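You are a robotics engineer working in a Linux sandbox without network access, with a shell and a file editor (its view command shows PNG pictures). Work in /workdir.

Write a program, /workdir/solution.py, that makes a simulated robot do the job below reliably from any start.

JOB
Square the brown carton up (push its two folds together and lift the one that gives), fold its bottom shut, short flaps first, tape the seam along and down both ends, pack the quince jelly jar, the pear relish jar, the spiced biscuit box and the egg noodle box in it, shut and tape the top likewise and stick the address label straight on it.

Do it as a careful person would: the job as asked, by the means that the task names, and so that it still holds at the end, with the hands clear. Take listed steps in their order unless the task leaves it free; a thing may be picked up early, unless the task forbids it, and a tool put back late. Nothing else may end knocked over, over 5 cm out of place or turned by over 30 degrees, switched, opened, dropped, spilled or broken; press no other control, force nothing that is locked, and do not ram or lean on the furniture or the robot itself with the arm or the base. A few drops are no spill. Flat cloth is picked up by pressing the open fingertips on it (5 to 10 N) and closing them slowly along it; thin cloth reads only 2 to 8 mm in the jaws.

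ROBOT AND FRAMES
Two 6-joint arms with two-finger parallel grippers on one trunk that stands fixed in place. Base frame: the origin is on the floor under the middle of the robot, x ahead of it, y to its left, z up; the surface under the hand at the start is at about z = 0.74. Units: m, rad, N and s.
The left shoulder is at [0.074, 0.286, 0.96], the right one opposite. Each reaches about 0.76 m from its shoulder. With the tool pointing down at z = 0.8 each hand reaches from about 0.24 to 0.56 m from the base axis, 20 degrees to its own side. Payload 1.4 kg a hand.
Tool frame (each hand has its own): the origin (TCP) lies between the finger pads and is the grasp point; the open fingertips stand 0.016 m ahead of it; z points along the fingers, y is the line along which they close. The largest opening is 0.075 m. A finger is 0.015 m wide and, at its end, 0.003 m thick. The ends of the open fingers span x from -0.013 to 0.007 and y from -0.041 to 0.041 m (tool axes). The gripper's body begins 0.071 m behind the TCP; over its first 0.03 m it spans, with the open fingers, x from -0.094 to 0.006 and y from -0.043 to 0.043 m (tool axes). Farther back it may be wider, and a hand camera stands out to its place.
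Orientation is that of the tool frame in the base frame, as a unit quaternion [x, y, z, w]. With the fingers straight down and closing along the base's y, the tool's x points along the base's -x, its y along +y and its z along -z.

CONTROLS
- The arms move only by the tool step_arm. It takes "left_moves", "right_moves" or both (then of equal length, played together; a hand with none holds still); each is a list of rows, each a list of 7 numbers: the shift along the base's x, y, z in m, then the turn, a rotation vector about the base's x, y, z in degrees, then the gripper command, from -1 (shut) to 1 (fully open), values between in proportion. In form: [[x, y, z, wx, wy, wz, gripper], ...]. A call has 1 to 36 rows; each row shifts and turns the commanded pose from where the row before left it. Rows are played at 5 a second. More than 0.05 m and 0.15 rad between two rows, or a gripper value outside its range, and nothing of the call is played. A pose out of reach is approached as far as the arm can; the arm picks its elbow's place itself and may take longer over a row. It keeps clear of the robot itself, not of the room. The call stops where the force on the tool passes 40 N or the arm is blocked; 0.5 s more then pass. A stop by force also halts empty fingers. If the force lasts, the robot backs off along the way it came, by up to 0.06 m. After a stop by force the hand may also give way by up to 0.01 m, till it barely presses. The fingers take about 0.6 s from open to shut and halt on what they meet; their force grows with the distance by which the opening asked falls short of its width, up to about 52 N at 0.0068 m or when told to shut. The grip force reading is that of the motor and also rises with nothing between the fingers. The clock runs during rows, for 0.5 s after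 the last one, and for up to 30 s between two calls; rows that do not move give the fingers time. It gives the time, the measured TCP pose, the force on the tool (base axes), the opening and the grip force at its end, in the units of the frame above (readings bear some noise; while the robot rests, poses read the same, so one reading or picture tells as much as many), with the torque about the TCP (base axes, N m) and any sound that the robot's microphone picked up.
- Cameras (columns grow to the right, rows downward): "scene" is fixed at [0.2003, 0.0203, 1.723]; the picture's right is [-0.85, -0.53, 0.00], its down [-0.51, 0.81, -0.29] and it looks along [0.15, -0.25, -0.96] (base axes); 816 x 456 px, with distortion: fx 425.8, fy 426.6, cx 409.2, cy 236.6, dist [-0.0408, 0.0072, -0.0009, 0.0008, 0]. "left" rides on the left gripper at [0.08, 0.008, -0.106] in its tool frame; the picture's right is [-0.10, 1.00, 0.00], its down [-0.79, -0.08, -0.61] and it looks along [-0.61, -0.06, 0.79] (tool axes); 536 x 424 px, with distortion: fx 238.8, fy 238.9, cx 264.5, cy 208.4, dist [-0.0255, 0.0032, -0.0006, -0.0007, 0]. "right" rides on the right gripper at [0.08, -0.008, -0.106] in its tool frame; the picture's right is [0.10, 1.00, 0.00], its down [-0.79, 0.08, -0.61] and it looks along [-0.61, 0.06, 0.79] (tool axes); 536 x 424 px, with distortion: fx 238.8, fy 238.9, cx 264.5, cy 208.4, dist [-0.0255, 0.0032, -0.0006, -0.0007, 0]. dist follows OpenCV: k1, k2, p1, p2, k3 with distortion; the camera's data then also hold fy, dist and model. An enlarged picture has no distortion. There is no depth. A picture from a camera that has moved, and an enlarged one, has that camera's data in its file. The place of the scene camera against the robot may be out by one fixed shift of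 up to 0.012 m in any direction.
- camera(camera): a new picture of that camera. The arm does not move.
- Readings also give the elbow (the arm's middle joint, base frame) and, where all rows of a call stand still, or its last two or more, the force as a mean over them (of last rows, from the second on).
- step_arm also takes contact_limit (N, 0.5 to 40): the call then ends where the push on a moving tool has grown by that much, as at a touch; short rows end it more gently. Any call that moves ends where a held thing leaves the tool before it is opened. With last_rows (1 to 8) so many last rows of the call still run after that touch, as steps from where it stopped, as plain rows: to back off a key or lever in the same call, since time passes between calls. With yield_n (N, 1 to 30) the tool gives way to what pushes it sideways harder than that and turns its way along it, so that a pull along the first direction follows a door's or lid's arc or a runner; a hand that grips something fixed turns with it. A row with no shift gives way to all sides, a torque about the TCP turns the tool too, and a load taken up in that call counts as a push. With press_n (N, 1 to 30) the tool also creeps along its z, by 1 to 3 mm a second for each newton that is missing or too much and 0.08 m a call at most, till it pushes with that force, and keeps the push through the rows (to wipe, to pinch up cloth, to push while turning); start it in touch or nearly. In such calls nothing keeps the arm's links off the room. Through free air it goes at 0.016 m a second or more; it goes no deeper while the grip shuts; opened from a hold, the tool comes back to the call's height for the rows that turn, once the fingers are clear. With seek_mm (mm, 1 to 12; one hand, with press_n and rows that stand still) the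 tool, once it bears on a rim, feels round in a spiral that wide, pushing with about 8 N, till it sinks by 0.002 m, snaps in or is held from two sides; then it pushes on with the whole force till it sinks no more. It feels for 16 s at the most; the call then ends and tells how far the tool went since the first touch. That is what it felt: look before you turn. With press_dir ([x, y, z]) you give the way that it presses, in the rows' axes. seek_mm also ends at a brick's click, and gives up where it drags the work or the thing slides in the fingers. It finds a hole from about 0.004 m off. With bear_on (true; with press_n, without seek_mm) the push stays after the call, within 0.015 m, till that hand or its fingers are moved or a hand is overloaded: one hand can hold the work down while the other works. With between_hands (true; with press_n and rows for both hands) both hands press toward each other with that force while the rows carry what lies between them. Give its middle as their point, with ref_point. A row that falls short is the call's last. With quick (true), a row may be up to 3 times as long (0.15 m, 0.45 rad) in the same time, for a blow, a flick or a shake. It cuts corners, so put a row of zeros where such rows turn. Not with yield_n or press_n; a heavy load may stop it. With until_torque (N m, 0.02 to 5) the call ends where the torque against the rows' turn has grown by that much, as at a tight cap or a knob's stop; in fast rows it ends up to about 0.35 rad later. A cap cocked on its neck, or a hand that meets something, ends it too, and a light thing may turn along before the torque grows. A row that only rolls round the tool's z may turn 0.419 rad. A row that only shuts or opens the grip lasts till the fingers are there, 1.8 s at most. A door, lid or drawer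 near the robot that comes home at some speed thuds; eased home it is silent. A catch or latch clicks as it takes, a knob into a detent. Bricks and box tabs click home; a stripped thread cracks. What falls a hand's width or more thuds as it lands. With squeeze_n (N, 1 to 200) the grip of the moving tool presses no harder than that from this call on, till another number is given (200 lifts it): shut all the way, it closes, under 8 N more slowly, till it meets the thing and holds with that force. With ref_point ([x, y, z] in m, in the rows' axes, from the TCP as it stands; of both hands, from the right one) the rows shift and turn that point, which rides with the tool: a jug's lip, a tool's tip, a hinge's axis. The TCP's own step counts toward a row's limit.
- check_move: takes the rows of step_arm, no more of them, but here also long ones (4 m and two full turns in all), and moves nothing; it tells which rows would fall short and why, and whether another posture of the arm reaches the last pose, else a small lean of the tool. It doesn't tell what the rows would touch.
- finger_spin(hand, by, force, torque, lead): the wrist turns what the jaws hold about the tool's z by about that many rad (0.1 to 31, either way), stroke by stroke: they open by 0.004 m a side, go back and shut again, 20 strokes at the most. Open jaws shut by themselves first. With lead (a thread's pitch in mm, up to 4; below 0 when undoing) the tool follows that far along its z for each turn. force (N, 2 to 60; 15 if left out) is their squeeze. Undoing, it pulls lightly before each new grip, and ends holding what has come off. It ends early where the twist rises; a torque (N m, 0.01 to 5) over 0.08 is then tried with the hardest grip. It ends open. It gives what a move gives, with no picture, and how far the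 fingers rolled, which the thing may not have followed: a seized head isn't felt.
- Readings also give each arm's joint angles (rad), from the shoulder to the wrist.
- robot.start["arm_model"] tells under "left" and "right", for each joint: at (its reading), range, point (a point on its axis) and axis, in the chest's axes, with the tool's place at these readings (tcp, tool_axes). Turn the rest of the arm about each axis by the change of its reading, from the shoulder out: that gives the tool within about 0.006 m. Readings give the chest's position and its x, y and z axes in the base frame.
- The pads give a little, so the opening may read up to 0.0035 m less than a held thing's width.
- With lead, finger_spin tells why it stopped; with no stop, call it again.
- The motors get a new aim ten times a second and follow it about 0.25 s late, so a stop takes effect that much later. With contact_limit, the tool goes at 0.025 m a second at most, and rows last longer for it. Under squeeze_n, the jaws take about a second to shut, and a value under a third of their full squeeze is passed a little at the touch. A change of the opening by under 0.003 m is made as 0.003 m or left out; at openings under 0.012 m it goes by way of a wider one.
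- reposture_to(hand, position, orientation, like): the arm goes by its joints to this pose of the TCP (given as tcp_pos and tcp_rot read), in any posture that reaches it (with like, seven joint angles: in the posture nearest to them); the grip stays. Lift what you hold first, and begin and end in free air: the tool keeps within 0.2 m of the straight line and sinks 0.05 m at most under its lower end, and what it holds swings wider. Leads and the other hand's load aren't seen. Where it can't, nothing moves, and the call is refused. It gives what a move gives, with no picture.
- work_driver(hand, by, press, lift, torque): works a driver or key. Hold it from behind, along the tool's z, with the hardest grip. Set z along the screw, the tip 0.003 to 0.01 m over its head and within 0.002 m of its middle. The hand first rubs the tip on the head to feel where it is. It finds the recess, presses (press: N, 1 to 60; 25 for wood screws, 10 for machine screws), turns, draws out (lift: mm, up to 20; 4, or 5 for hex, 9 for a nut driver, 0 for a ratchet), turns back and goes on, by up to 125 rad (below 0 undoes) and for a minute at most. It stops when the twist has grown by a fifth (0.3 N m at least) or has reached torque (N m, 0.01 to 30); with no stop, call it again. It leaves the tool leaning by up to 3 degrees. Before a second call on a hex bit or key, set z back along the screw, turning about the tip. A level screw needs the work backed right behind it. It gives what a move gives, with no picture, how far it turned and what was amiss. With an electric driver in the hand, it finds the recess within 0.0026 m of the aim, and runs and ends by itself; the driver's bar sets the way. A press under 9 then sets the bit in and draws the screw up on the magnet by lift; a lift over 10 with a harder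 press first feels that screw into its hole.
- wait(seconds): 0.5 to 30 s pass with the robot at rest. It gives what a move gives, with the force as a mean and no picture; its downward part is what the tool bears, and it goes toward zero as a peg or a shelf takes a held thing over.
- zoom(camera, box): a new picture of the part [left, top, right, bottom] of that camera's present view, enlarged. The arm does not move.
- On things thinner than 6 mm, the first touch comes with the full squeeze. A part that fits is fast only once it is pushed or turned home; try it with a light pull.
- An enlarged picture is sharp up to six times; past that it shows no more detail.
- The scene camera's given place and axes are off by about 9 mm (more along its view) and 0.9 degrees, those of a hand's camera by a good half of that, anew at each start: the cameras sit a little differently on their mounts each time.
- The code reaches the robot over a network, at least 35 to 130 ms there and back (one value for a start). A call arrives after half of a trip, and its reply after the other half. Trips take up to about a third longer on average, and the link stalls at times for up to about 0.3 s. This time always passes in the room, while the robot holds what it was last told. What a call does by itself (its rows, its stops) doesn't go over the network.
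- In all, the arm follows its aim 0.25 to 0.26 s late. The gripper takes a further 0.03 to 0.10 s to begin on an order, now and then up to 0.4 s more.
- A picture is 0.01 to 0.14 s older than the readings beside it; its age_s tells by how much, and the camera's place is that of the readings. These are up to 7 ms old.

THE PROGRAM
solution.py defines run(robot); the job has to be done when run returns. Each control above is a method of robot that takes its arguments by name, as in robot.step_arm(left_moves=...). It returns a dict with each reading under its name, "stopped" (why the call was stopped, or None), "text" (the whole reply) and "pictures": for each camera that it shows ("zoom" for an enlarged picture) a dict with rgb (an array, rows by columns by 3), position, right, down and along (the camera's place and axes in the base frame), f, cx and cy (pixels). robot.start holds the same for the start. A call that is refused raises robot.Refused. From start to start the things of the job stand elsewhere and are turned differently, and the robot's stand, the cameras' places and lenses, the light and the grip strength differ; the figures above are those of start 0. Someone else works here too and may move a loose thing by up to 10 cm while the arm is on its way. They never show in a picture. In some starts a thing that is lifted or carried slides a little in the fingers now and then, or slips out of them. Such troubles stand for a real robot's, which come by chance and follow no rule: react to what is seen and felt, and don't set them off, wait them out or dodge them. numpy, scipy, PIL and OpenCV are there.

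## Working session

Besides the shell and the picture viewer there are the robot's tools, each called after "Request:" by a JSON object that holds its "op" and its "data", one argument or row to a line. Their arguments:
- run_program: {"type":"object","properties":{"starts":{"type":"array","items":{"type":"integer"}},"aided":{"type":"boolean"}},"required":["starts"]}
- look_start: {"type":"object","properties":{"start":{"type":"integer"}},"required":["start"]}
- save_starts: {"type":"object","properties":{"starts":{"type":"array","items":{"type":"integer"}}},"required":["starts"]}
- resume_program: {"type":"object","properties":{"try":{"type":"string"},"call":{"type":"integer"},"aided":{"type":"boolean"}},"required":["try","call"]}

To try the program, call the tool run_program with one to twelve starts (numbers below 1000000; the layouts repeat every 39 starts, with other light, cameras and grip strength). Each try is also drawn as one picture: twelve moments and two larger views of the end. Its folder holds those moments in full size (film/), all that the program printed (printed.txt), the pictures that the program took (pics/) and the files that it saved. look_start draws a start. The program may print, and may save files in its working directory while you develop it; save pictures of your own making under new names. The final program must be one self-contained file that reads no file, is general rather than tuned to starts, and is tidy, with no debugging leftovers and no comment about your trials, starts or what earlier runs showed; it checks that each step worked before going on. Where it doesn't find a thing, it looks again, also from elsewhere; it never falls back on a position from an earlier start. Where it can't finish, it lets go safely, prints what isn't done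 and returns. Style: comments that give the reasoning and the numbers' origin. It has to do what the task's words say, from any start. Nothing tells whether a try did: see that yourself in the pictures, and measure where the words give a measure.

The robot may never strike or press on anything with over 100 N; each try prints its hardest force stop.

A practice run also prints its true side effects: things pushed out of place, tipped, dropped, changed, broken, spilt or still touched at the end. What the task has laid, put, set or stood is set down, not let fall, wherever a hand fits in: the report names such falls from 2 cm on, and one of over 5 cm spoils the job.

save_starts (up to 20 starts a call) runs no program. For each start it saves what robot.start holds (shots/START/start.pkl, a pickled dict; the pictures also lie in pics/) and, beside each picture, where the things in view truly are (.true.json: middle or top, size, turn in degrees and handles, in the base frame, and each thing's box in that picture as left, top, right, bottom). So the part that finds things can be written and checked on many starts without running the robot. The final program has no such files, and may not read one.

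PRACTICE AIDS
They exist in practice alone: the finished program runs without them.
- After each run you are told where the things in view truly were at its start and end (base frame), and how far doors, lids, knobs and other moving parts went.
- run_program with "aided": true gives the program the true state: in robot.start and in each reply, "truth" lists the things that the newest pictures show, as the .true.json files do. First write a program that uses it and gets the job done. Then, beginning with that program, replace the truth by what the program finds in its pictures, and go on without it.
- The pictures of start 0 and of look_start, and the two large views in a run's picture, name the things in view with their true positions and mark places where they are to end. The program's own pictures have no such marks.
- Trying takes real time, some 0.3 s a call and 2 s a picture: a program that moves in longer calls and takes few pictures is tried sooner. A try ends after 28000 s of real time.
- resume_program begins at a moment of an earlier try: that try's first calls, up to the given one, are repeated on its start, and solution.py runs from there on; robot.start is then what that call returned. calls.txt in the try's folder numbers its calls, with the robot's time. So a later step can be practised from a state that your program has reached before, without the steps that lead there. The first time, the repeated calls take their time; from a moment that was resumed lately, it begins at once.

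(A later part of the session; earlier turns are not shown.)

```bash
cd /workdir; cat src/g_shop.py src/h_square.py
```

```text
# ---------------------------------------------------------------- the robot at its table

def lean(azimuth, tilt, roll=0):
    """Tool axes that point tilt degrees off straight down toward an azimuth; unrolled, the camera is behind."""
    ahead = rot(Z, azimuth) @ X
    return axes(ahead * sin(tilt) - Z * cos(tilt), x=-ahead * cos(tilt) - Z * sin(tilt)) @ rot(Z, -roll)


def at_point(point, R, at):
    """The pose with axes R that brings its point at to a point of the room."""
    return Pose(point - R @ at, R)


def foremost(R, direction, width=0.0):
    """The point of the fingers' ends (tool axes) that leads when they go in a direction."""
    corners = np.array([[x, y * (width / 2 + 0.003), TIP[2]] for x in (-0.008, 0.006) for y in (1, -1)])
    ahead = corners @ R.T @ direction
    return corners[ahead > ahead.max() - 0.0005].mean(0)


def bearing(arm, point):
    return heading(point - vec(0.06, -0.3 * arm.side, 0))


def steps(start, end, step):
    """Values after start up to end, at most step apart."""
    return np.linspace(start, end, 2 + int(abs(end - start) / step))[1:]


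SEEN = 0.3  # share of its edges from which a thing counts as found; chance fits stay below it


class Shop:
    """The robot and what it knows of the things before it."""

    def __init__(self, robot):
        self.rig = Rig(robot)
        self.left, self.right = self.rig.arms
        self.goods = [packet("the biscuit box", (0.075, 0.048, 0.056), "teal"),
                      packet("the noodle box", (0.06, 0.044, 0.066), "purple"), jar(), jar()]
        self.feeder = Thing("the label feeder", FEEDER, (("white",), 0.075, LABEL[:2]), period=360)
        self.gun = Thing("the tape gun", GUN, (("blue",), 0.045, (0.12, 0.035), -0.094, -0.0175), period=360,
                         weight=5.4, middle=(0.005, 0, 0.029))
        self.card = Thing("the card", CARD, None)
        self.board = slab("the parts board", (0.21, 0.33, 0.008))
        self.gun_board = slab("the tape gun's board", (0.15, 0.33, 0.008))
        self.things = [*self.goods, self.feeder, self.gun, self.card, self.board, self.gun_board]
        self.carton = self.edge = self.gun_home = self.gun_rest = None

    def room(self, *without):
        """The shapes of all things but the carton and those named."""
        return [shape for thing in self.things if thing not in without for shape in thing.shapes]

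    def all(self, *without):
        return self.room(*without) + (self.carton.shapes if self.carton else [])

    def mate(self, arm):
        """Balls round the other arm."""
        other = self.left if arm is self.right else self.right
        return np.vstack(arm_balls(other, other.goal))

    # ---- moving

    def rank(self, arm, options, boxes=None, mate=True):
        """The score and key of the option (key, stations) that leaves the joints and the hand the most room.

        A station is a pose, the jaws' opening, and the boxes that the fingertips may touch in it.
        The score is 1 or more where there is room enough, and below 0 where the hand would brush something."""
        boxes = [CHEST, *(self.room() if boxes is None else boxes)]
        others = self.mate(arm) if mate is True else None if mate is False else mate
        reached = []
        for key, stations in options:
            postures = [inverse(arm.side, pose) for pose, *_ in stations]
            reached.append((min(map(arm.room, postures)), key, stations, postures))
        best = -0.6, None
        for room, key, stations, postures in sorted(reached, key=lambda r: -r[0]):
            score = 1.0 + min(room, 0.4) if room > 0.15 else 1.15 * room / 0.15
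            for q, (_, width, *touched) in zip(postures, stations):
                if room < 0 or score <= best[0]:
                    break
                gap = clearance(arm, q, boxes, others, width, [TABLE_TOP, *touched])
                score = min(score, 1.0 + 10 * (gap - 0.012) if gap > 0.012 else gap / 0.012)
            else:
                best = max(best, (score, key), key=lambda b: b[0])
        return best

    def choose(self, arm, options, boxes=None, mate=True):
        self.score, key = self.rank(arm, options, boxes, mate)
        if key is None:
            raise Trouble(f"the {arm.name} hand has no room to work")
        return key

    def go(self, arm, goal, grip=None, boxes=None):
        """Take a hand through free air to a pose or to joint angles; grip is set on the way."""
        end = arm.solve(goal) if isinstance(goal, Pose) else goal
        arm.check_aim()
        grip0, arm.grip = arm.grip, max(arm.grip, grip or 0)
        way = find_way(arm, arm.goal, end, [TABLE_TOP, CHEST, *(self.all() if boxes is None else boxes)], self.mate(arm))
        arm.grip = grip0
        path = [q for a, b in zip(way, way[1:]) for q in joint_line(arm.side, a, b) + [b]]
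        if not self.rig.play({arm: path}, grips=None if grip is None else {arm: grip}):
            raise Trouble(f"the {arm.name} arm was stopped on its way")

    def park(self, arm):
        self.go(arm, PARKED + arm.offset)

    def face(self, arm, point, distance=0.2, turned=0):
        """Point a free hand at a place, which its camera then sees above the fingers."""
        options = []
        for azimuth in range(-40, 41, 20):
            for tilt in (15, 30, 45, 60):
                R = lean(bearing(arm, point) + turned + azimuth, tilt)
                options += [(pose, [(pose, arm.grip)]) for pose in (at_point(point, R @ rot(Z, a), distance * Z) for a in (-90, 0, 90))]
        self.go(arm, self.choose(arm, options, self.all()))

    # ---- looking

    def glance(self, point, radius):
        """Pictures of a place by each camera that has it in view; the scene's is enlarged."""
        views = []
        for arm in (None, *self.rig.arms):
            lens = self.rig.preview(arm)
            middle, depth = lens.project(point), (point - lens.pose.p) @ lens.pose.R[:, 2]
            half = radius * lens.f / max(depth, 0.05)
            if depth > 0.03 and (np.abs(middle - np.divide(lens.size, 2)) < np.divide(lens.size, 2) + half / 2).all():
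                box = np.r_[np.maximum(middle - half, 0), np.minimum(middle + half, lens.size)]
                if arm is None or depth < 0.6:
                    views.append(self.rig.look(arm, None if arm else box))
        return views

    def viewpoints(self, point, arms):
        """Pictures of a place as the cameras stand, and then more and more by the free arms."""
        views = self.glance(point, 0.2)
        yield views
        for turned in (0, -45, 45):
            for arm in arms:
                try:
                    self.face(arm, point, 0.24, turned)
                except Trouble:
                    continue
                views = views + self.glance(point, 0.2)
                yield views

    def survey(self):
        """Calibrate, and find the table's front edge and all that stands on it."""
        views = calibrate(self.rig)
        table = colour_map(views, ("table",), TABLE)
        self.edge = level(*border(table, 1.2, 0.1, 0.5)[0], TABLE)
        # The card stands beyond the boards, which are 0.33 m deep.
        line, rise = border(colour_map(views, ("card",), TABLE) - table, 0.42, self.front(0) + 0.3, self.front(0) + 0.6)
        self.card.pose = level(*line, TABLE) if rise > 0.25 else None
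        flat = Thing("the carton", [block((0.325, 0.238, 0.009), "tan")], (("tan",), 0.009, (0.325, 0.238)), TABLE)
        # Where a thing is not found in the pictures so far, the hands look over the table part by part.
        places = [(arm, vec(x, y, TABLE)) for x in (0.42, 0.6)
                  for arm, y in ((self.right, -0.55), (self.left, 0.1), (self.right, -0.2))]
        for thing in (self.feeder, self.gun, *self.goods, self.board, self.gun_board, flat):
            on_it = {self.board: [self.feeder, *self.goods], self.gun_board: [self.gun]}.get(thing)
            near = (np.mean([each.pose.p for each in on_it], 0), 0.08) if on_it else ()
            near = (self.feeder.pose.p, 0.33) if thing in self.goods else near
            while not (fit := thing.seek(views, self.room(), *near)) or fit.quality < SEEN:
                if not places:
                    raise Trouble(f"{thing.name} is not to be seen")
                arm, place = places.pop(0)
                self.face(arm, place, 0.3)
                views += self.glance(place, 0.25)
            thing.put(fit)
        # Flat, the carton lies on a long wall to the left and a short one to the right, 2 degrees from shut.
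        x, y, yaw = flat.place
        pose = level(x, y, wrap(yaw + 90, 180) - 90) @ Pose(-DEEP / 2 * Y, rot(X, 90))
        self.carton = Carton(pose, 88).resting()

    def front(self, y):
        """The x of the table's front edge."""
        return (self.edge.p @ self.edge.R[:, 0] - y * self.edge.R[1, 0]) / self.edge.R[0, 0]

    def find(self, thing, *arms):
        """Look where a thing is now, with the free arms if need be; True if it is where it was."""
        before, others = thing.place, self.all(thing)
        for views in self.viewpoints(thing.pose.p, arms):
            fit = thing.fit(views, before, others)
            if fit.quality < 1.5 * SEEN:
                sought = thing.seek(views, others, before, 0.25)
                fit = sought if sought and sought.quality > fit.quality + 0.05 else fit
            self.fit = fit
            if fit.quality > SEEN and fit.doubt[:2].max() < 0.002:
                thing.put(fit)
                return norm(fit.values[:2] - before[:2]) < 0.015
        raise Trouble(f"{thing.name} is not to be seen")

    def see_held(self, arm):
        """Look how a thing lies in the jaws, in whose plane it may have slid; False if it is not there."""
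        thing, hold = arm.load, arm.hold

        def slid(values):
            return Pose((values[0], 0, values[1]), rot(Y, values[2])) @ hold

        views, arm.held = self.glance(arm.pose @ hold @ thing.middle, 0.2), arm.held[:0]
        for spread in (vec(0.003, 0.003, 3), vec(0.012, 0.01, 12)):
            fit = self.fit = Fit(lambda values: moved(arm.pose @ slid(values), thing.parts), np.zeros(3), spread, views, self.all(), 0.005)
            if fit.quality > 1.3 * SEEN:
                break
        arm.carry(thing, slid(fit.values) if fit.quality > SEEN else hold)
        return fit.quality > SEEN

    def fit_carton(self, views, shift, skew, folds):
        """Fit the carton's place (within about shift), its skew and its flaps (within so many degrees)."""
        spread = [shift, shift, 400 * shift, skew] + [folds.get(side, 0.01) for side in SIDES]
        return Fit(lambda values: self.carton.varied(*values).shapes, np.zeros(8), spread, views, self.room(), 0.01)

    def see_carton(self, *arms, shift=0.008, skew=0.01, **folds):
        """Look how the carton is now, with the free arms if need be."""
        for views in self.viewpoints(self.carton.pose @ (-0.3 * DEEP * Z), arms):
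            fit = self.fit_carton(views, shift, skew, folds)
            for wider in (0.02, 0.035, 0.05):
                if fit.quality < 1.3 * SEEN:
                    other = self.fit_carton(views, wider, 2 * skew, folds)
                    fit = other if other.quality > fit.quality + 0.04 else fit
            if fit.quality > 1.3 * SEEN and fit.doubt[:2].max() < 0.002 and fit.doubt[2:4].max() < 1.5:
                break
        self.fit = fit
        if fit.quality < SEEN:
            raise Trouble("the carton is not to be seen")
        self.carton = self.carton.varied(*fit.values)
        return self.carton

    def carton_moved(self, *arms, **folds):
        """A last look before the carton is touched."""
        before = self.carton.pose
        return norm(self.see_carton(*arms, **folds).pose.p - before.p) > 0.008

    def tell_apart(self, guesses, skew=0.01, **folds):
        """Take the carton to be like the first guess, unless another fits clearly better; returns its number."""
        views, fits = self.glance(self.carton.pose @ (-0.3 * DEEP * Z), 0.22), []
        for self.carton in guesses:
            fits.append(self.fit_carton(views, 0.008, skew, folds))
        best = int(np.argmax([fit.quality + 0.05 * (fit is fits[0]) for fit in fits]))
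        log('APART', [round(fit.quality, 2) for fit in fits])
        self.carton = guesses[best].varied(*fits[best].values)
        return best


# ---------------------------------------------------------------- squaring the carton up
# Flat, the creases hold against more than a hand can push. So the left fold is backed by the
# parts board, the left hand pins the lower layer down, and the right one pushes and lifts.

def lower_wall(carton):
    """The frame on the table under the wall that a lying carton rests on; y points away from the robot."""
    return level(*(carton.flap("near", 0) @ (-DEEP / 2 * Z))[:2], heading(carton.pose.R[:, 0]), TABLE)


def beside_board(shop):
    """Where the lower wall lies with its fold at the board, and room for the left hand before it."""
    edge = shop.board.pose.R[:, 0] * -np.sign(shop.board.pose.R[1, 0])
    wall = level(*(shop.board.pose.p + (0.105 + LONG) * edge)[:2], heading(edge), TABLE)
    wall = wall + wall.R[:, 1] * (max(0.465, shop.front(wall.p[1]) + 0.15) - wall.p[0]) / wall.R[0, 1]
    if shop.card.pose:
        corners = shop.card.pose.inv() @ (wall @ [(x, DEEP / 2 + FLAP, 0) for x in (-LONG, LONG + 2 * WIDE)])
        wall = wall - wall.R[:, 1] * np.clip(corners[:, 0].max() + 0.012, 0, 0.05)
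    return wall


def slide_to_board(shop):
    """Drag the flat carton under a fingertip till its left fold lies along the board."""
    rig, right = shop.rig, shop.right
    for _ in range(7):
        wall, aim = lower_wall(shop.carton), beside_board(shop)
        off = aim.inv() @ wall
        askew = heading(off.R[:, 0])
        if abs(askew) < 6 and off.p[0] < 0.014 and abs(off.p[1]) < 0.015:
            return
        # Held toward the corner that trails, it swings round when the other meets the board.
        spot = vec(-0.03, -0.035 * np.sign(askew), 0.011)
        start, end = wall @ spot, aim @ (spot - 0.012 * X)
        options = []
        for R in (lean(bearing(right, start), tilt, roll) for tilt in (5, 15, 25, 35) for roll in range(-90, 91, 45)):
            options.append((R, [(at_point(point, R, foremost(R, -Z)), 0) for point in (start, end, end + 0.1 * Z)]))
        R = shop.choose(right, options)
        low = foremost(R, -Z)
        shop.go(right, at_point(start + 0.04 * Z, R, low), grip=0)
        if shop.carton_moved(right):
            continue
        rig.move(right, at_point(start, R, low), step=0.012)
        rig.move(right, right.target, force=-7 * Z, rows=2)
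        rig.move(right, at_point(end, R, low), force=-7 * Z + 1.5 * unit(end - start), step=0.008)
        rig.move(right, at_point(aim @ spot, R, low), rows=3)
        rig.move(right, right.target + 0.1 * Z)
        shop.carton = shop.carton.but(pose=aim @ wall.inv() @ shop.carton.pose)
        shop.see_carton(right, shift=0.015)
    raise Trouble("the flat carton does not slide to the board")


def overlap(R, ahead):
    """How far closed fingertips that slide on the table reach over the edge of a sheet when they meet it."""
    face = np.array([[x, y, TIP[2]] for x in np.linspace(-0.008, 0.006, 29) for y in np.linspace(-0.003, 0.003, 13)]) @ R.T
    return (face @ ahead).max() - (face @ ahead)[face[:, 2] < face[:, 2].min() + SHEET].max()


def pin_lower_flap(shop):
    """Press the left fingertips on the lower long flap. While the carton is flat, only the 4 mm
    are free by which it juts out under the short flap, and the fingertips are wedged onto these."""
    rig, left, carton = shop.rig, shop.left, shop.carton
    wall = lower_wall(carton)
    flat, ahead = carton.skew > 70, wall.R[:, 1]
    edge = wall @ (vec(0.02, -DEEP / 2 - FLAP, 0) if flat else vec(0.035, 0.012 - DEEP / 2 - FLAP, SHEET))
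    swept = [shape for skew in (70, 45, 20, 0) for shape in (carton.resting(skew).leaf(side) for side in ("left", "far"))]
    options = []
    for azimuth in range(-60, 11, 10):
        for R in (lean(heading(ahead) + azimuth, tilt, roll) for tilt in range(25, 61, 5) for roll in range(-180, 180, 5 if flat else 30)):
            if 0.002 < overlap(R, ahead) < 0.0036 or not flat:
                low = foremost(R, -Z)
                contact = edge - ahead * ((R @ (foremost(R, ahead) - low)) @ ahead - overlap(R, ahead))
                pose = at_point(contact, R, low)
                options.append(((pose, low), [(pose, 0, *swept), (pose - 0.014 * ahead, 0)]))
    pose, low = shop.choose(left, options)
    shop.go(left, pose - 0.012 * ahead + 0.025 * Z, grip=0)
    if flat:
        rig.move(left, pose - 0.01 * ahead, step=0.008)
        rig.settle(left)
        rig.play({left: left.line(pose + 0.004 * ahead, rows=5)}, {left: [(low, 1.5 * ahead - 1.5 * Z)]})
    else:
        rig.move(left, pose + 0.006 * Z, pose, step=0.008)
    rig.play({left: [left.goal] * 3}, {left: (low, 3 * ahead - 5 * Z if flat else -8 * Z)})
    return ahead


def push_folds(shop):
    """Push the right fold toward the left one and up, with the pad of a leaning finger."""
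    rig, left, right = shop.rig, shop.left, shop.right
    wall, opened = lower_wall(shop.carton), 90 - shop.carton.skew
    along, ahead = wall.R[:, 0], wall.R[:, 1]

    def fold(angle):
        return wall @ vec(LONG + 2 * WIDE * cos(angle) + SHEET * sin(angle), -0.015,
                          SHEET + 2 * WIDE * sin(angle) - SHEET * cos(angle))

    seat = min(0.016, fold(opened)[2] - TABLE - 0.002)  # the pad reaches so far past the fold
    options = []
    for forward_tilt in (0, 10, 20, 30):
        for side_tilt in (20, 28):
            R = rot(along, forward_tilt) @ axes(-Z * cos(side_tilt) - along * sin(side_tilt), x=-ahead)
            pad = vec(0.006 if forward_tilt else 0, np.sign(R[:, 1] @ along) * WIDEST / 2, TIP[2] - seat)
            options.append(((R, pad), [(at_point(fold(angle) + gap * along, R, pad), WIDEST)
                                       for angle, gap in ((opened, 0.012), (45, 0), (96, 0))]))
    R, pad = shop.choose(right, options, shop.room(shop.gun_board), mate=False)
    shop.go(right, at_point(fold(opened) + 0.012 * along + 0.03 * Z, R, pad), grip=WIDEST)
    rig.move(right, at_point(fold(opened) + 0.012 * along, R, pad), step=0.01)
    rig.settle(right)
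    first = 4 if opened < 8 else 1
    rig.play({right: right.line(at_point(fold(opened) - 0.003 * along, R, pad), rows=6)},
             {right: (pad, -first * along - 1.5 * (opened < 8) * Z)})
    shop.see_carton(left, skew=2)
    pin_lower_flap(shop)
    start = right.pose @ pad - fold(opened)
    # The creases yield at about 0.4 N m in all; the board slides at 7.5 N.
    angles = np.r_[opened, opened, opened, steps(opened, 40, 3), steps(max(opened, 40), 96, 5)]
    forces = [(pad, -np.interp(angle, (25, 45, 65, 92), (7, 4.8, 3, 1.8)) * along) for angle in angles]
    rig.play({right: [right.solve(at_point(start + fold(angle), R, pad)) for angle in angles]}, {right: forces})
    rig.robot.wait(seconds=6)  # a crease takes a set only by and by
    shop.note("pushed")
    rig.move(right, *(at_point(start + fold(angle) + gap * along, R, pad) for angle, gap in ((75, 0.01), (60, 0.025), (55, 0.05))),
             step=0.012)
    rig.play({left: left.line(left.pose - 0.014 * ahead + 0.01 * Z, left.pose - 0.014 * ahead + 0.04 * Z, step=0.012),
              right: right.line(right.target + 0.08 * Z + 0.03 * along)})
    shop.carton = shop.carton.resting(44)


def open_carton(shop):
    """Open the flat carton so far that it can stand; it springs back by some 40 degrees."""
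    for _ in range(4):
        if shop.carton.skew > 75:
            slide_to_board(shop)
        push_folds(shop)
        shop.tell_apart([shop.carton.resting(skew) for skew in (40, 25, 55, 70, 85)], skew=6)
        shop.see_carton(shop.right, skew=3)
        if shop.carton.skew < 48:
            break
    if shop.carton.skew > 56:
        raise Trouble("the flat carton does not open")
    shop.park(shop.left)
```

```bash
cd /workdir; cat src/i_flaps.py
```

```text
# ---------------------------------------------------------------- handling the carton by its flaps

TIPPED = 43
SPRUNG = 40  # where a long flap rests that was folded flat and let go
BACK = Pose(-0.045 * Z)  # a hand's way in to a pinch and out of it


def work_place(shop):
    """The frame on the table where the carton stands: between the boards, in both hands' reach."""
    board, x = shop.board.pose, max(0.42, shop.front(-0.18) + 0.095)
    y = board.p[1] + (x - board.p[0]) * board.R[1, 1] / board.R[0, 1]
    return level(x, np.clip(-0.18, y - 0.33, y - 0.26), -90, TABLE)


def pinches(alongs, slants, depth=0.014):
    """Poses of a hand in a flap's frame: so far along the free edge, the fingers slanting by so much toward +x."""
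    return [Pose((along, 0, FLAP - depth), axes(vec(sin(slant), 0, -cos(slant)), y=sign * Y))
            for along in alongs for slant in slants for sign in (1, -1)]


def tipped(carton, angle):
    """A lying carton with its near end raised by an angle, about the far edge that it rests on."""
    edge = carton.pose @ vec(0, 0, -DEEP - (0.002 if carton.floored else FLAP))
    return carton.but(pose=carton.pose.turned(rot(carton.pose.R[:, 0], -angle), vec(*edge[:2], TABLE)))


def take_flap(shop, arm, side, grips, later, tip=0, mate=True):
    """Pinch a flap with the best of the grips; later(carton) lists the states that the hand will follow.

    With tip, the hand comes from so much above, and its lower finger tips the carton up to suit."""
    rig = shop.rig

    def closing(grip, share):
        start, end = (tipped(shop.carton, angle).flap(side) for angle in (share * tip, tip))
        edge = vec(grip.p[0], 0, FLAP)
        return Pose(start @ edge + end.R @ (grip.p - edge + (1 - share) * 0.0004 * tip * Y), end.R @ grip.R)

    for _ in range(4):
        now, width = shop.carton.without(side), 0.036 + 0.0005 * tip
        states = [(state.flap(side), state.without(side)) for state in later(tipped(shop.carton, tip))]
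        grip = shop.choose(arm, [(grip, [(closing(grip, 0), width, *now), (closing(grip, 0) @ BACK, width, *now)]
                                  + [(frame @ grip, 0, *shapes) for frame, shapes in states]) for grip in grips], mate=mate)
        shop.go(arm, closing(grip, 0) @ BACK, grip=width)
        if shop.carton_moved(**{side: 5}):
            continue
        rig.move(arm, closing(grip, 0), step=0.012)
        rig.settle(arm)
        rig.move(arm, *(closing(grip, share) for share in steps(0, 1, 2 / (8 + tip))), grip=0.008)
        rig.move(arm, arm.target, grip=0, rows=4, squeeze_n=25)
        shop.note("pinch")
        if 0.001 < arm.width < 0.006:
            shop.carton = tipped(shop.carton, tip)
            return grip
        let_go(shop, arm)
        shop.see_carton(arm, shift=0.02, **{side: 10})
    raise Trouble(f"the {arm.name} hand does not get hold of the carton's {side} flap")


def let_go(shop, arm):
    shop.rig.move(arm, arm.target, grip=0.025, rows=3)
    shop.rig.move(arm, arm.target @ BACK, step=0.015)


def swing(shop, arm, side, grip, angle, press=3):
    """Turn a pinched flap about its crease, pressing down so that the light carton stays put."""
    angles = steps(shop.carton.folds[side], angle, 7)
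    shop.rig.move(arm, *(shop.carton.flap(side, each) @ grip for each in angles), force=-press * Z)
    shop.carton = shop.carton.but(**{side: angle})


def leaning(carton, angle):
    """A standing carton leaning toward the robot by an angle, about the near edge that it rests on."""
    edge = carton.flap("near").p
    return carton.but(pose=carton.pose.turned(rot(carton.pose.R[:, 0], angle), vec(*edge[:2], TABLE)))


def stand_up(shop, place):
    """Lift the lying carton by its upper flap, and stand it on a place with that flap up."""
    rig, right = shop.rig, shop.right

    def carried(carton, count=3):
        """The wrist cannot point straight down so far out. So it lands the carton leaning, and bends the flap to right it."""
        end = carton.but(pose=place).resting()
        states = [(carton.but(pose=carton.pose.toward(leaning(end, 16).pose, share)), share) for share in steps(0, 1, 1 / count)]
        return ([state.but(pose=state.pose + (TABLE - state.lowest + 0.025 * sin(180 * share) ** 0.5) * Z) for state, share in states]
                + [leaning(end, angle).but(far=12 - 0.75 * angle) for angle in steps(16, 0, 40 / count)])

    middle = -WIDE * sin(shop.carton.skew)  # over its centre of mass, or it would swing in the jaws
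    grip = take_flap(shop, right, "far", pinches([middle], range(-40, 41, 10)), carried, TIPPED)
    states = carried(shop.carton, 16)
    rig.move(right, *(state.flap("far") @ grip for state in states))
    rig.move(right, right.target, force=-1.5 * Z, rows=2)
    shop.carton = states[-1].but(far=0)
    shop.note("stood")
    rig.move(right, right.target + 0.01 * shop.carton.pose.R[:, 1], grip=0.055, rows=8)
    rig.move(right, right.target @ BACK, step=0.012)
    shop.see_carton(shop.left, shift=0.012, skew=4, far=5)


def take_short(shop, side, skews=()):
    """The right hand pinches a short flap toward its near end."""
    sign = 1 if side == "right" else -1
    grips = pinches([0.04 * sign, 0.03 * sign, 0.02 * sign], range(0, -41 * sign, -10 * sign), 0.012)
    placed_at = shop.carton.but(pose=work_place(shop)).resting() if skews else shop.carton
    return take_flap(shop, shop.right, side, grips, lambda carton: [placed_at.but(skew=skew) for skew in skews]
                     + [placed_at.but(skew=0, **{side: angle}) for angle in (28, 56)])


def draw_to_work(shop, skews):
    """Draw the standing carton onto the work place by its right flap; returns the grip, which is kept."""
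    right, grip = shop.right, take_short(shop, "right", skews)
    for _ in range(3):
        start, end = shop.carton, shop.carton.but(pose=work_place(shop)).resting()
        lag = start.flap("right").inv() @ right.target
        shop.rig.move(right, *(start.but(pose=start.pose.toward(end.pose, share)).flap("right") @ lag for share in steps(0, 1, 0.15)), step=0.012)
        shop.carton = end
        off = end.pose.inv() @ shop.see_carton(skew=0.01 if end.floored else 3, right=3).pose
        if norm(off.p) < 0.012 and abs(heading(off.R[:, 0])) < 4:
            break
    return grip


def square_up(shop):
    """Skew the standing carton the other way, till it springs back to square and no farther."""
    rig, left, right = shop.rig, shop.left, shop.right
    skews = (20, 0, -25, -46)
    short = draw_to_work(shop, (*skews, -58))

    def shear(skew):
        states = [shop.carton.but(skew=each) for each in steps(shop.carton.skew, skew, 6)]
        rig.play({left: [left.solve(state.flap("near") @ long) for state in states],
                  right: [right.solve(state.flap("right") @ short) for state in states]})
        rig.settle(left, right, within=0.003)
        shop.carton = states[-1]

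    # The creases yield beyond some 40 degrees, take their set within seconds, and end at 45.
    for seconds in (8, 12, 16, 20):
        long = take_flap(shop, left, "near", pinches((0.06, 0.04, 0.02), range(-70, -39, 5), 0.012),
                         lambda carton: [carton.but(skew=skew) for skew in skews], mate=False)
        back = shop.carton.skew < 0
        shear(45 if back else -45)
        rig.move(right, right.target.turned(rot(Z, 0 if back else 12), right.target.p), rows=3)
        shop.note("over")
        rig.robot.wait(seconds=1 if back else seconds)
        shear(0)
        rig.move(left, left.target, grip=0.04, rows=4)
        rig.move(left, left.target + 0.04 * Z, step=0.015)
        shop.park(left)
        if abs(shop.see_carton(left, skew=5).skew) < 3:
            break
    if abs(shop.carton.skew) > 6:
        raise Trouble("the carton does not stay square")
    shop.grip = short
    return short


def start_fold(shop, side, grip=None):
    """Bend a short flap in between the long ones. Pushed from upright, it would catch on their edges."""
    grip = grip or take_short(shop, side)
    swing(shop, shop.right, side, grip, 56, 4)
    shop.note("prefold")
    swing(shop, shop.right, side, grip, 26, 2)
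    let_go(shop, shop.right)
    shop.see_carton(skew=2, **{side: 10})


def side_pinches(side):
    """The left hand's pinches at the left end of a long flap, from where it can fold it."""
    sign = 1 if side == "far" else -1
    return pinches([-0.082 * sign, -0.075 * sign], [slant * sign for slant in (40, 50, 60, 70, 80)], 0.018)


def on_flap(carton, side, angle, R, at, along, out=0.055, gap=0.0):
    """The pose with axes R whose point at lies on a flap's outer face, so far along and out from its crease."""
    return at_point(carton.flap(side, angle) @ vec(along, SHEET / 2 + gap, out), R, at)


def press_shorts(shop):
    """Push both short flaps flat, one against the other, and leave them under the right hand's two fingers."""
    rig, left, right = shop.rig, shop.left, shop.right
    outer = vec(-0.001, -0.038, TIP[2])

    def by_right(angle, gap=0.0):
        # It stands on the far half, and leaves the near long flap room to pass. On its way the
        # fingertip slips some 4 mm toward the crease, so it is aimed that much beyond its place.
        R = shop.carton.pose.R @ axes(vec(0, sin(24), -cos(24)), x=-Y)
        return on_flap(shop.carton, "right", angle, R, outer, -0.02, 0.061, gap)

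    def by_left(angle, gap=0.0, key=None):
        azimuth, tilt, roll, along = key or chosen
        R = lean(heading(shop.carton.pose.R[:, 0]) + azimuth, tilt, roll)
        return on_flap(shop.carton, "left", angle, R, foremost(R, -shop.carton.flap("left", angle).R[:, 1]), along, 0.045, gap)

    for _ in range(5):
        longs = [shop.carton.leaf(side) for side in ("near", "far")]
        keys = [(azimuth, tilt, roll, along) for azimuth in (-10, 0, 10, 20) for tilt in (40, 50, 60, 70)
                for roll in (-30, 0, 30) for along in (-0.03, -0.015, 0)]
        chosen = shop.choose(left, [(key, [(by_left(angle, gap, key), 0, *longs) for angle, gap in ((25, 0.015), (55, 0), (92, 0))])
                                    for key in keys], mate=arm_balls(right, right.solve(by_right(90)), WIDEST)[0])
        shop.go(right, by_right(shop.carton.folds["right"], 0.015), grip=WIDEST)
        shop.go(left, by_left(shop.carton.folds["left"], 0.015), grip=0)
        if shop.carton_moved(left=5, right=5):
            continue
        paths, forces = {}, {}
        for arm, side, by, at, late in ((left, "left", by_left, TIP, 92), (right, "right", by_right, outer, 72)):
            rest = shop.carton.folds[side]
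            angles = np.interp(steps(-0.2, 1, 0.06), (0, 0.45, 0.8, 1), (rest - 5, 58, late, 92))
            paths[arm] = [arm.solve(by(angle)) for angle in angles]
            forces[arm] = [(at, -np.interp(angle - rest, (0, 30), (0, 2.5)) * shop.carton.flap(side, angle).R[:, 1]) for angle in angles]
        rig.play(paths, forces)
        shop.note("shorts")
        rig.play({right: [right.goal], left: left.line(left.target + 0.02 * Z, rows=3)}, {right: (TIP, -4.5 * Z)})
        rig.move(left, left.target + 0.03 * Z - 0.07 * shop.carton.pose.R[:, 0])
        rig.settle(right)
        shop.carton = shop.carton.but(left=90, right=90)
        # Each finger overlaps its flap by 11 mm; a flap that is 5 degrees short of flat bars the long ones.
        off = shop.see_carton(skew=2, left=10, right=10).pose.inv() @ right.tip
        log('OFF', off.round(4))
        if abs(off[0]) < 0.007 and off[2] < 0.007:
            return
        rig.move(right, right.target + 0.07 * Z, step=0.012)
        shop.carton = shop.carton.but(left=SPRUNG, right=SPRUNG)
        shop.see_carton(skew=2, left=12, right=12)
    raise Trouble("the short flaps do not go flat")


def fold_long(shop, side):
    """Fold a long flap nearly flat by its left end, which the left hand then still holds."""
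    grip = take_flap(shop, shop.left, side, side_pinches(side), lambda carton: [carton.but(**{side: angle}) for angle in (40, 75)])
    swing(shop, shop.left, side, grip, 75)
    shop.note("folded")
    return grip


def press_longs(shop):
    """Fold both long flaps over the short ones, and leave them under the left hand's two fingers."""
    rig, left, right = shop.rig, shop.left, shop.right
    fold_long(shop, "near")
    # The right hand changes from the short flaps to the near one, which now holds them down.
    rig.move(right, right.target + 0.05 * Z, step=0.02)
    R = right.target.R
    rig.move(right, on_flap(shop.carton, "near", 73, R, foremost(R, -Z), -0.05, 0.045) + 0.03 * Z, grip=0)
    rig.move(right, right.target - 0.03 * Z, force=-2 * Z, step=0.01)
    rig.move(left, left.target, grip=0.012, rows=3)
    rig.move(left, left.target @ BACK, step=0.012)
    rig.move(right, on_flap(shop.carton, "near", 90, R, foremost(R, -Z), -0.05, 0.045), force=-8 * Z, rows=4)
    shop.carton = shop.carton.but(near=90)
    shop.see_carton(near=5)
    swing(shop, left, "far", fold_long(shop, "far"), 45, 1)
    let_go(shop, left)
    shop.see_carton(far=10)
    hold_longs(shop)
    rig.move(right, right.target @ Pose(-0.08 * Z), step=0.02)
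    for _ in range(3):
        if longs_shut(shop):
            return
        rig.move(left, left.target + 0.07 * Z, grip=0.04, step=0.012)
        shop.carton = shop.carton.but(near=SPRUNG, far=SPRUNG)
        shop.see_carton(right, near=8, far=8)
        hold_longs(shop)
    raise Trouble("the long flaps do not stay under the left hand")


def longs_shut(shop):
    shut = shop.carton.but(left=90, right=90, near=90, far=90)
    return shop.tell_apart([shut, shut.but(near=SPRUNG), shut.but(far=SPRUNG), shut.but(near=SPRUNG, far=SPRUNG)]) == 0


def hold_longs(shop):
    """Come down on the long flaps with a finger on each, and follow them till they are flat."""
    rig, left, carton = shop.rig, shop.left, shop.carton

    def hand(R, share):
        near, far = (carton.flap(side, share * 90 + (1 - share) * carton.folds[side]) @ vec(0, SHEET / 2, 0.048) for side in ("near", "far"))
        point = vec(*(near + far)[:2] / 2, max(near[2], far[2])) - 0.045 * carton.pose.R[:, 0]
        return at_point(point, R, vec(0.006, 0, TIP[2])), min(WIDEST, norm((far - near)[:2]) - 0.004)

    R = shop.choose(left, [(R, [(*hand(R, 1), *carton.walls), (hand(R, 0)[0] + 0.035 * Z, WIDEST)])
                           for R in (lean(heading(carton.pose.R[:, 0]), tilt) for tilt in (45, 55, 65, 72))])
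    shop.go(left, hand(R, 0)[0] + 0.035 * Z, grip=hand(R, 0)[1] + 0.004 * (carton.folds["near"] > 80))
    rig.settle(left)
    rig.move(left, hand(R, 0)[0], step=0.01)
    rig.move(left, *(hand(R, share)[0] for share in steps(0, 1, 0.12)), grip=hand(R, 1)[1], force=-8 * Z)
    shop.carton = carton.but(near=90, far=90)
    shop.note("held")
```

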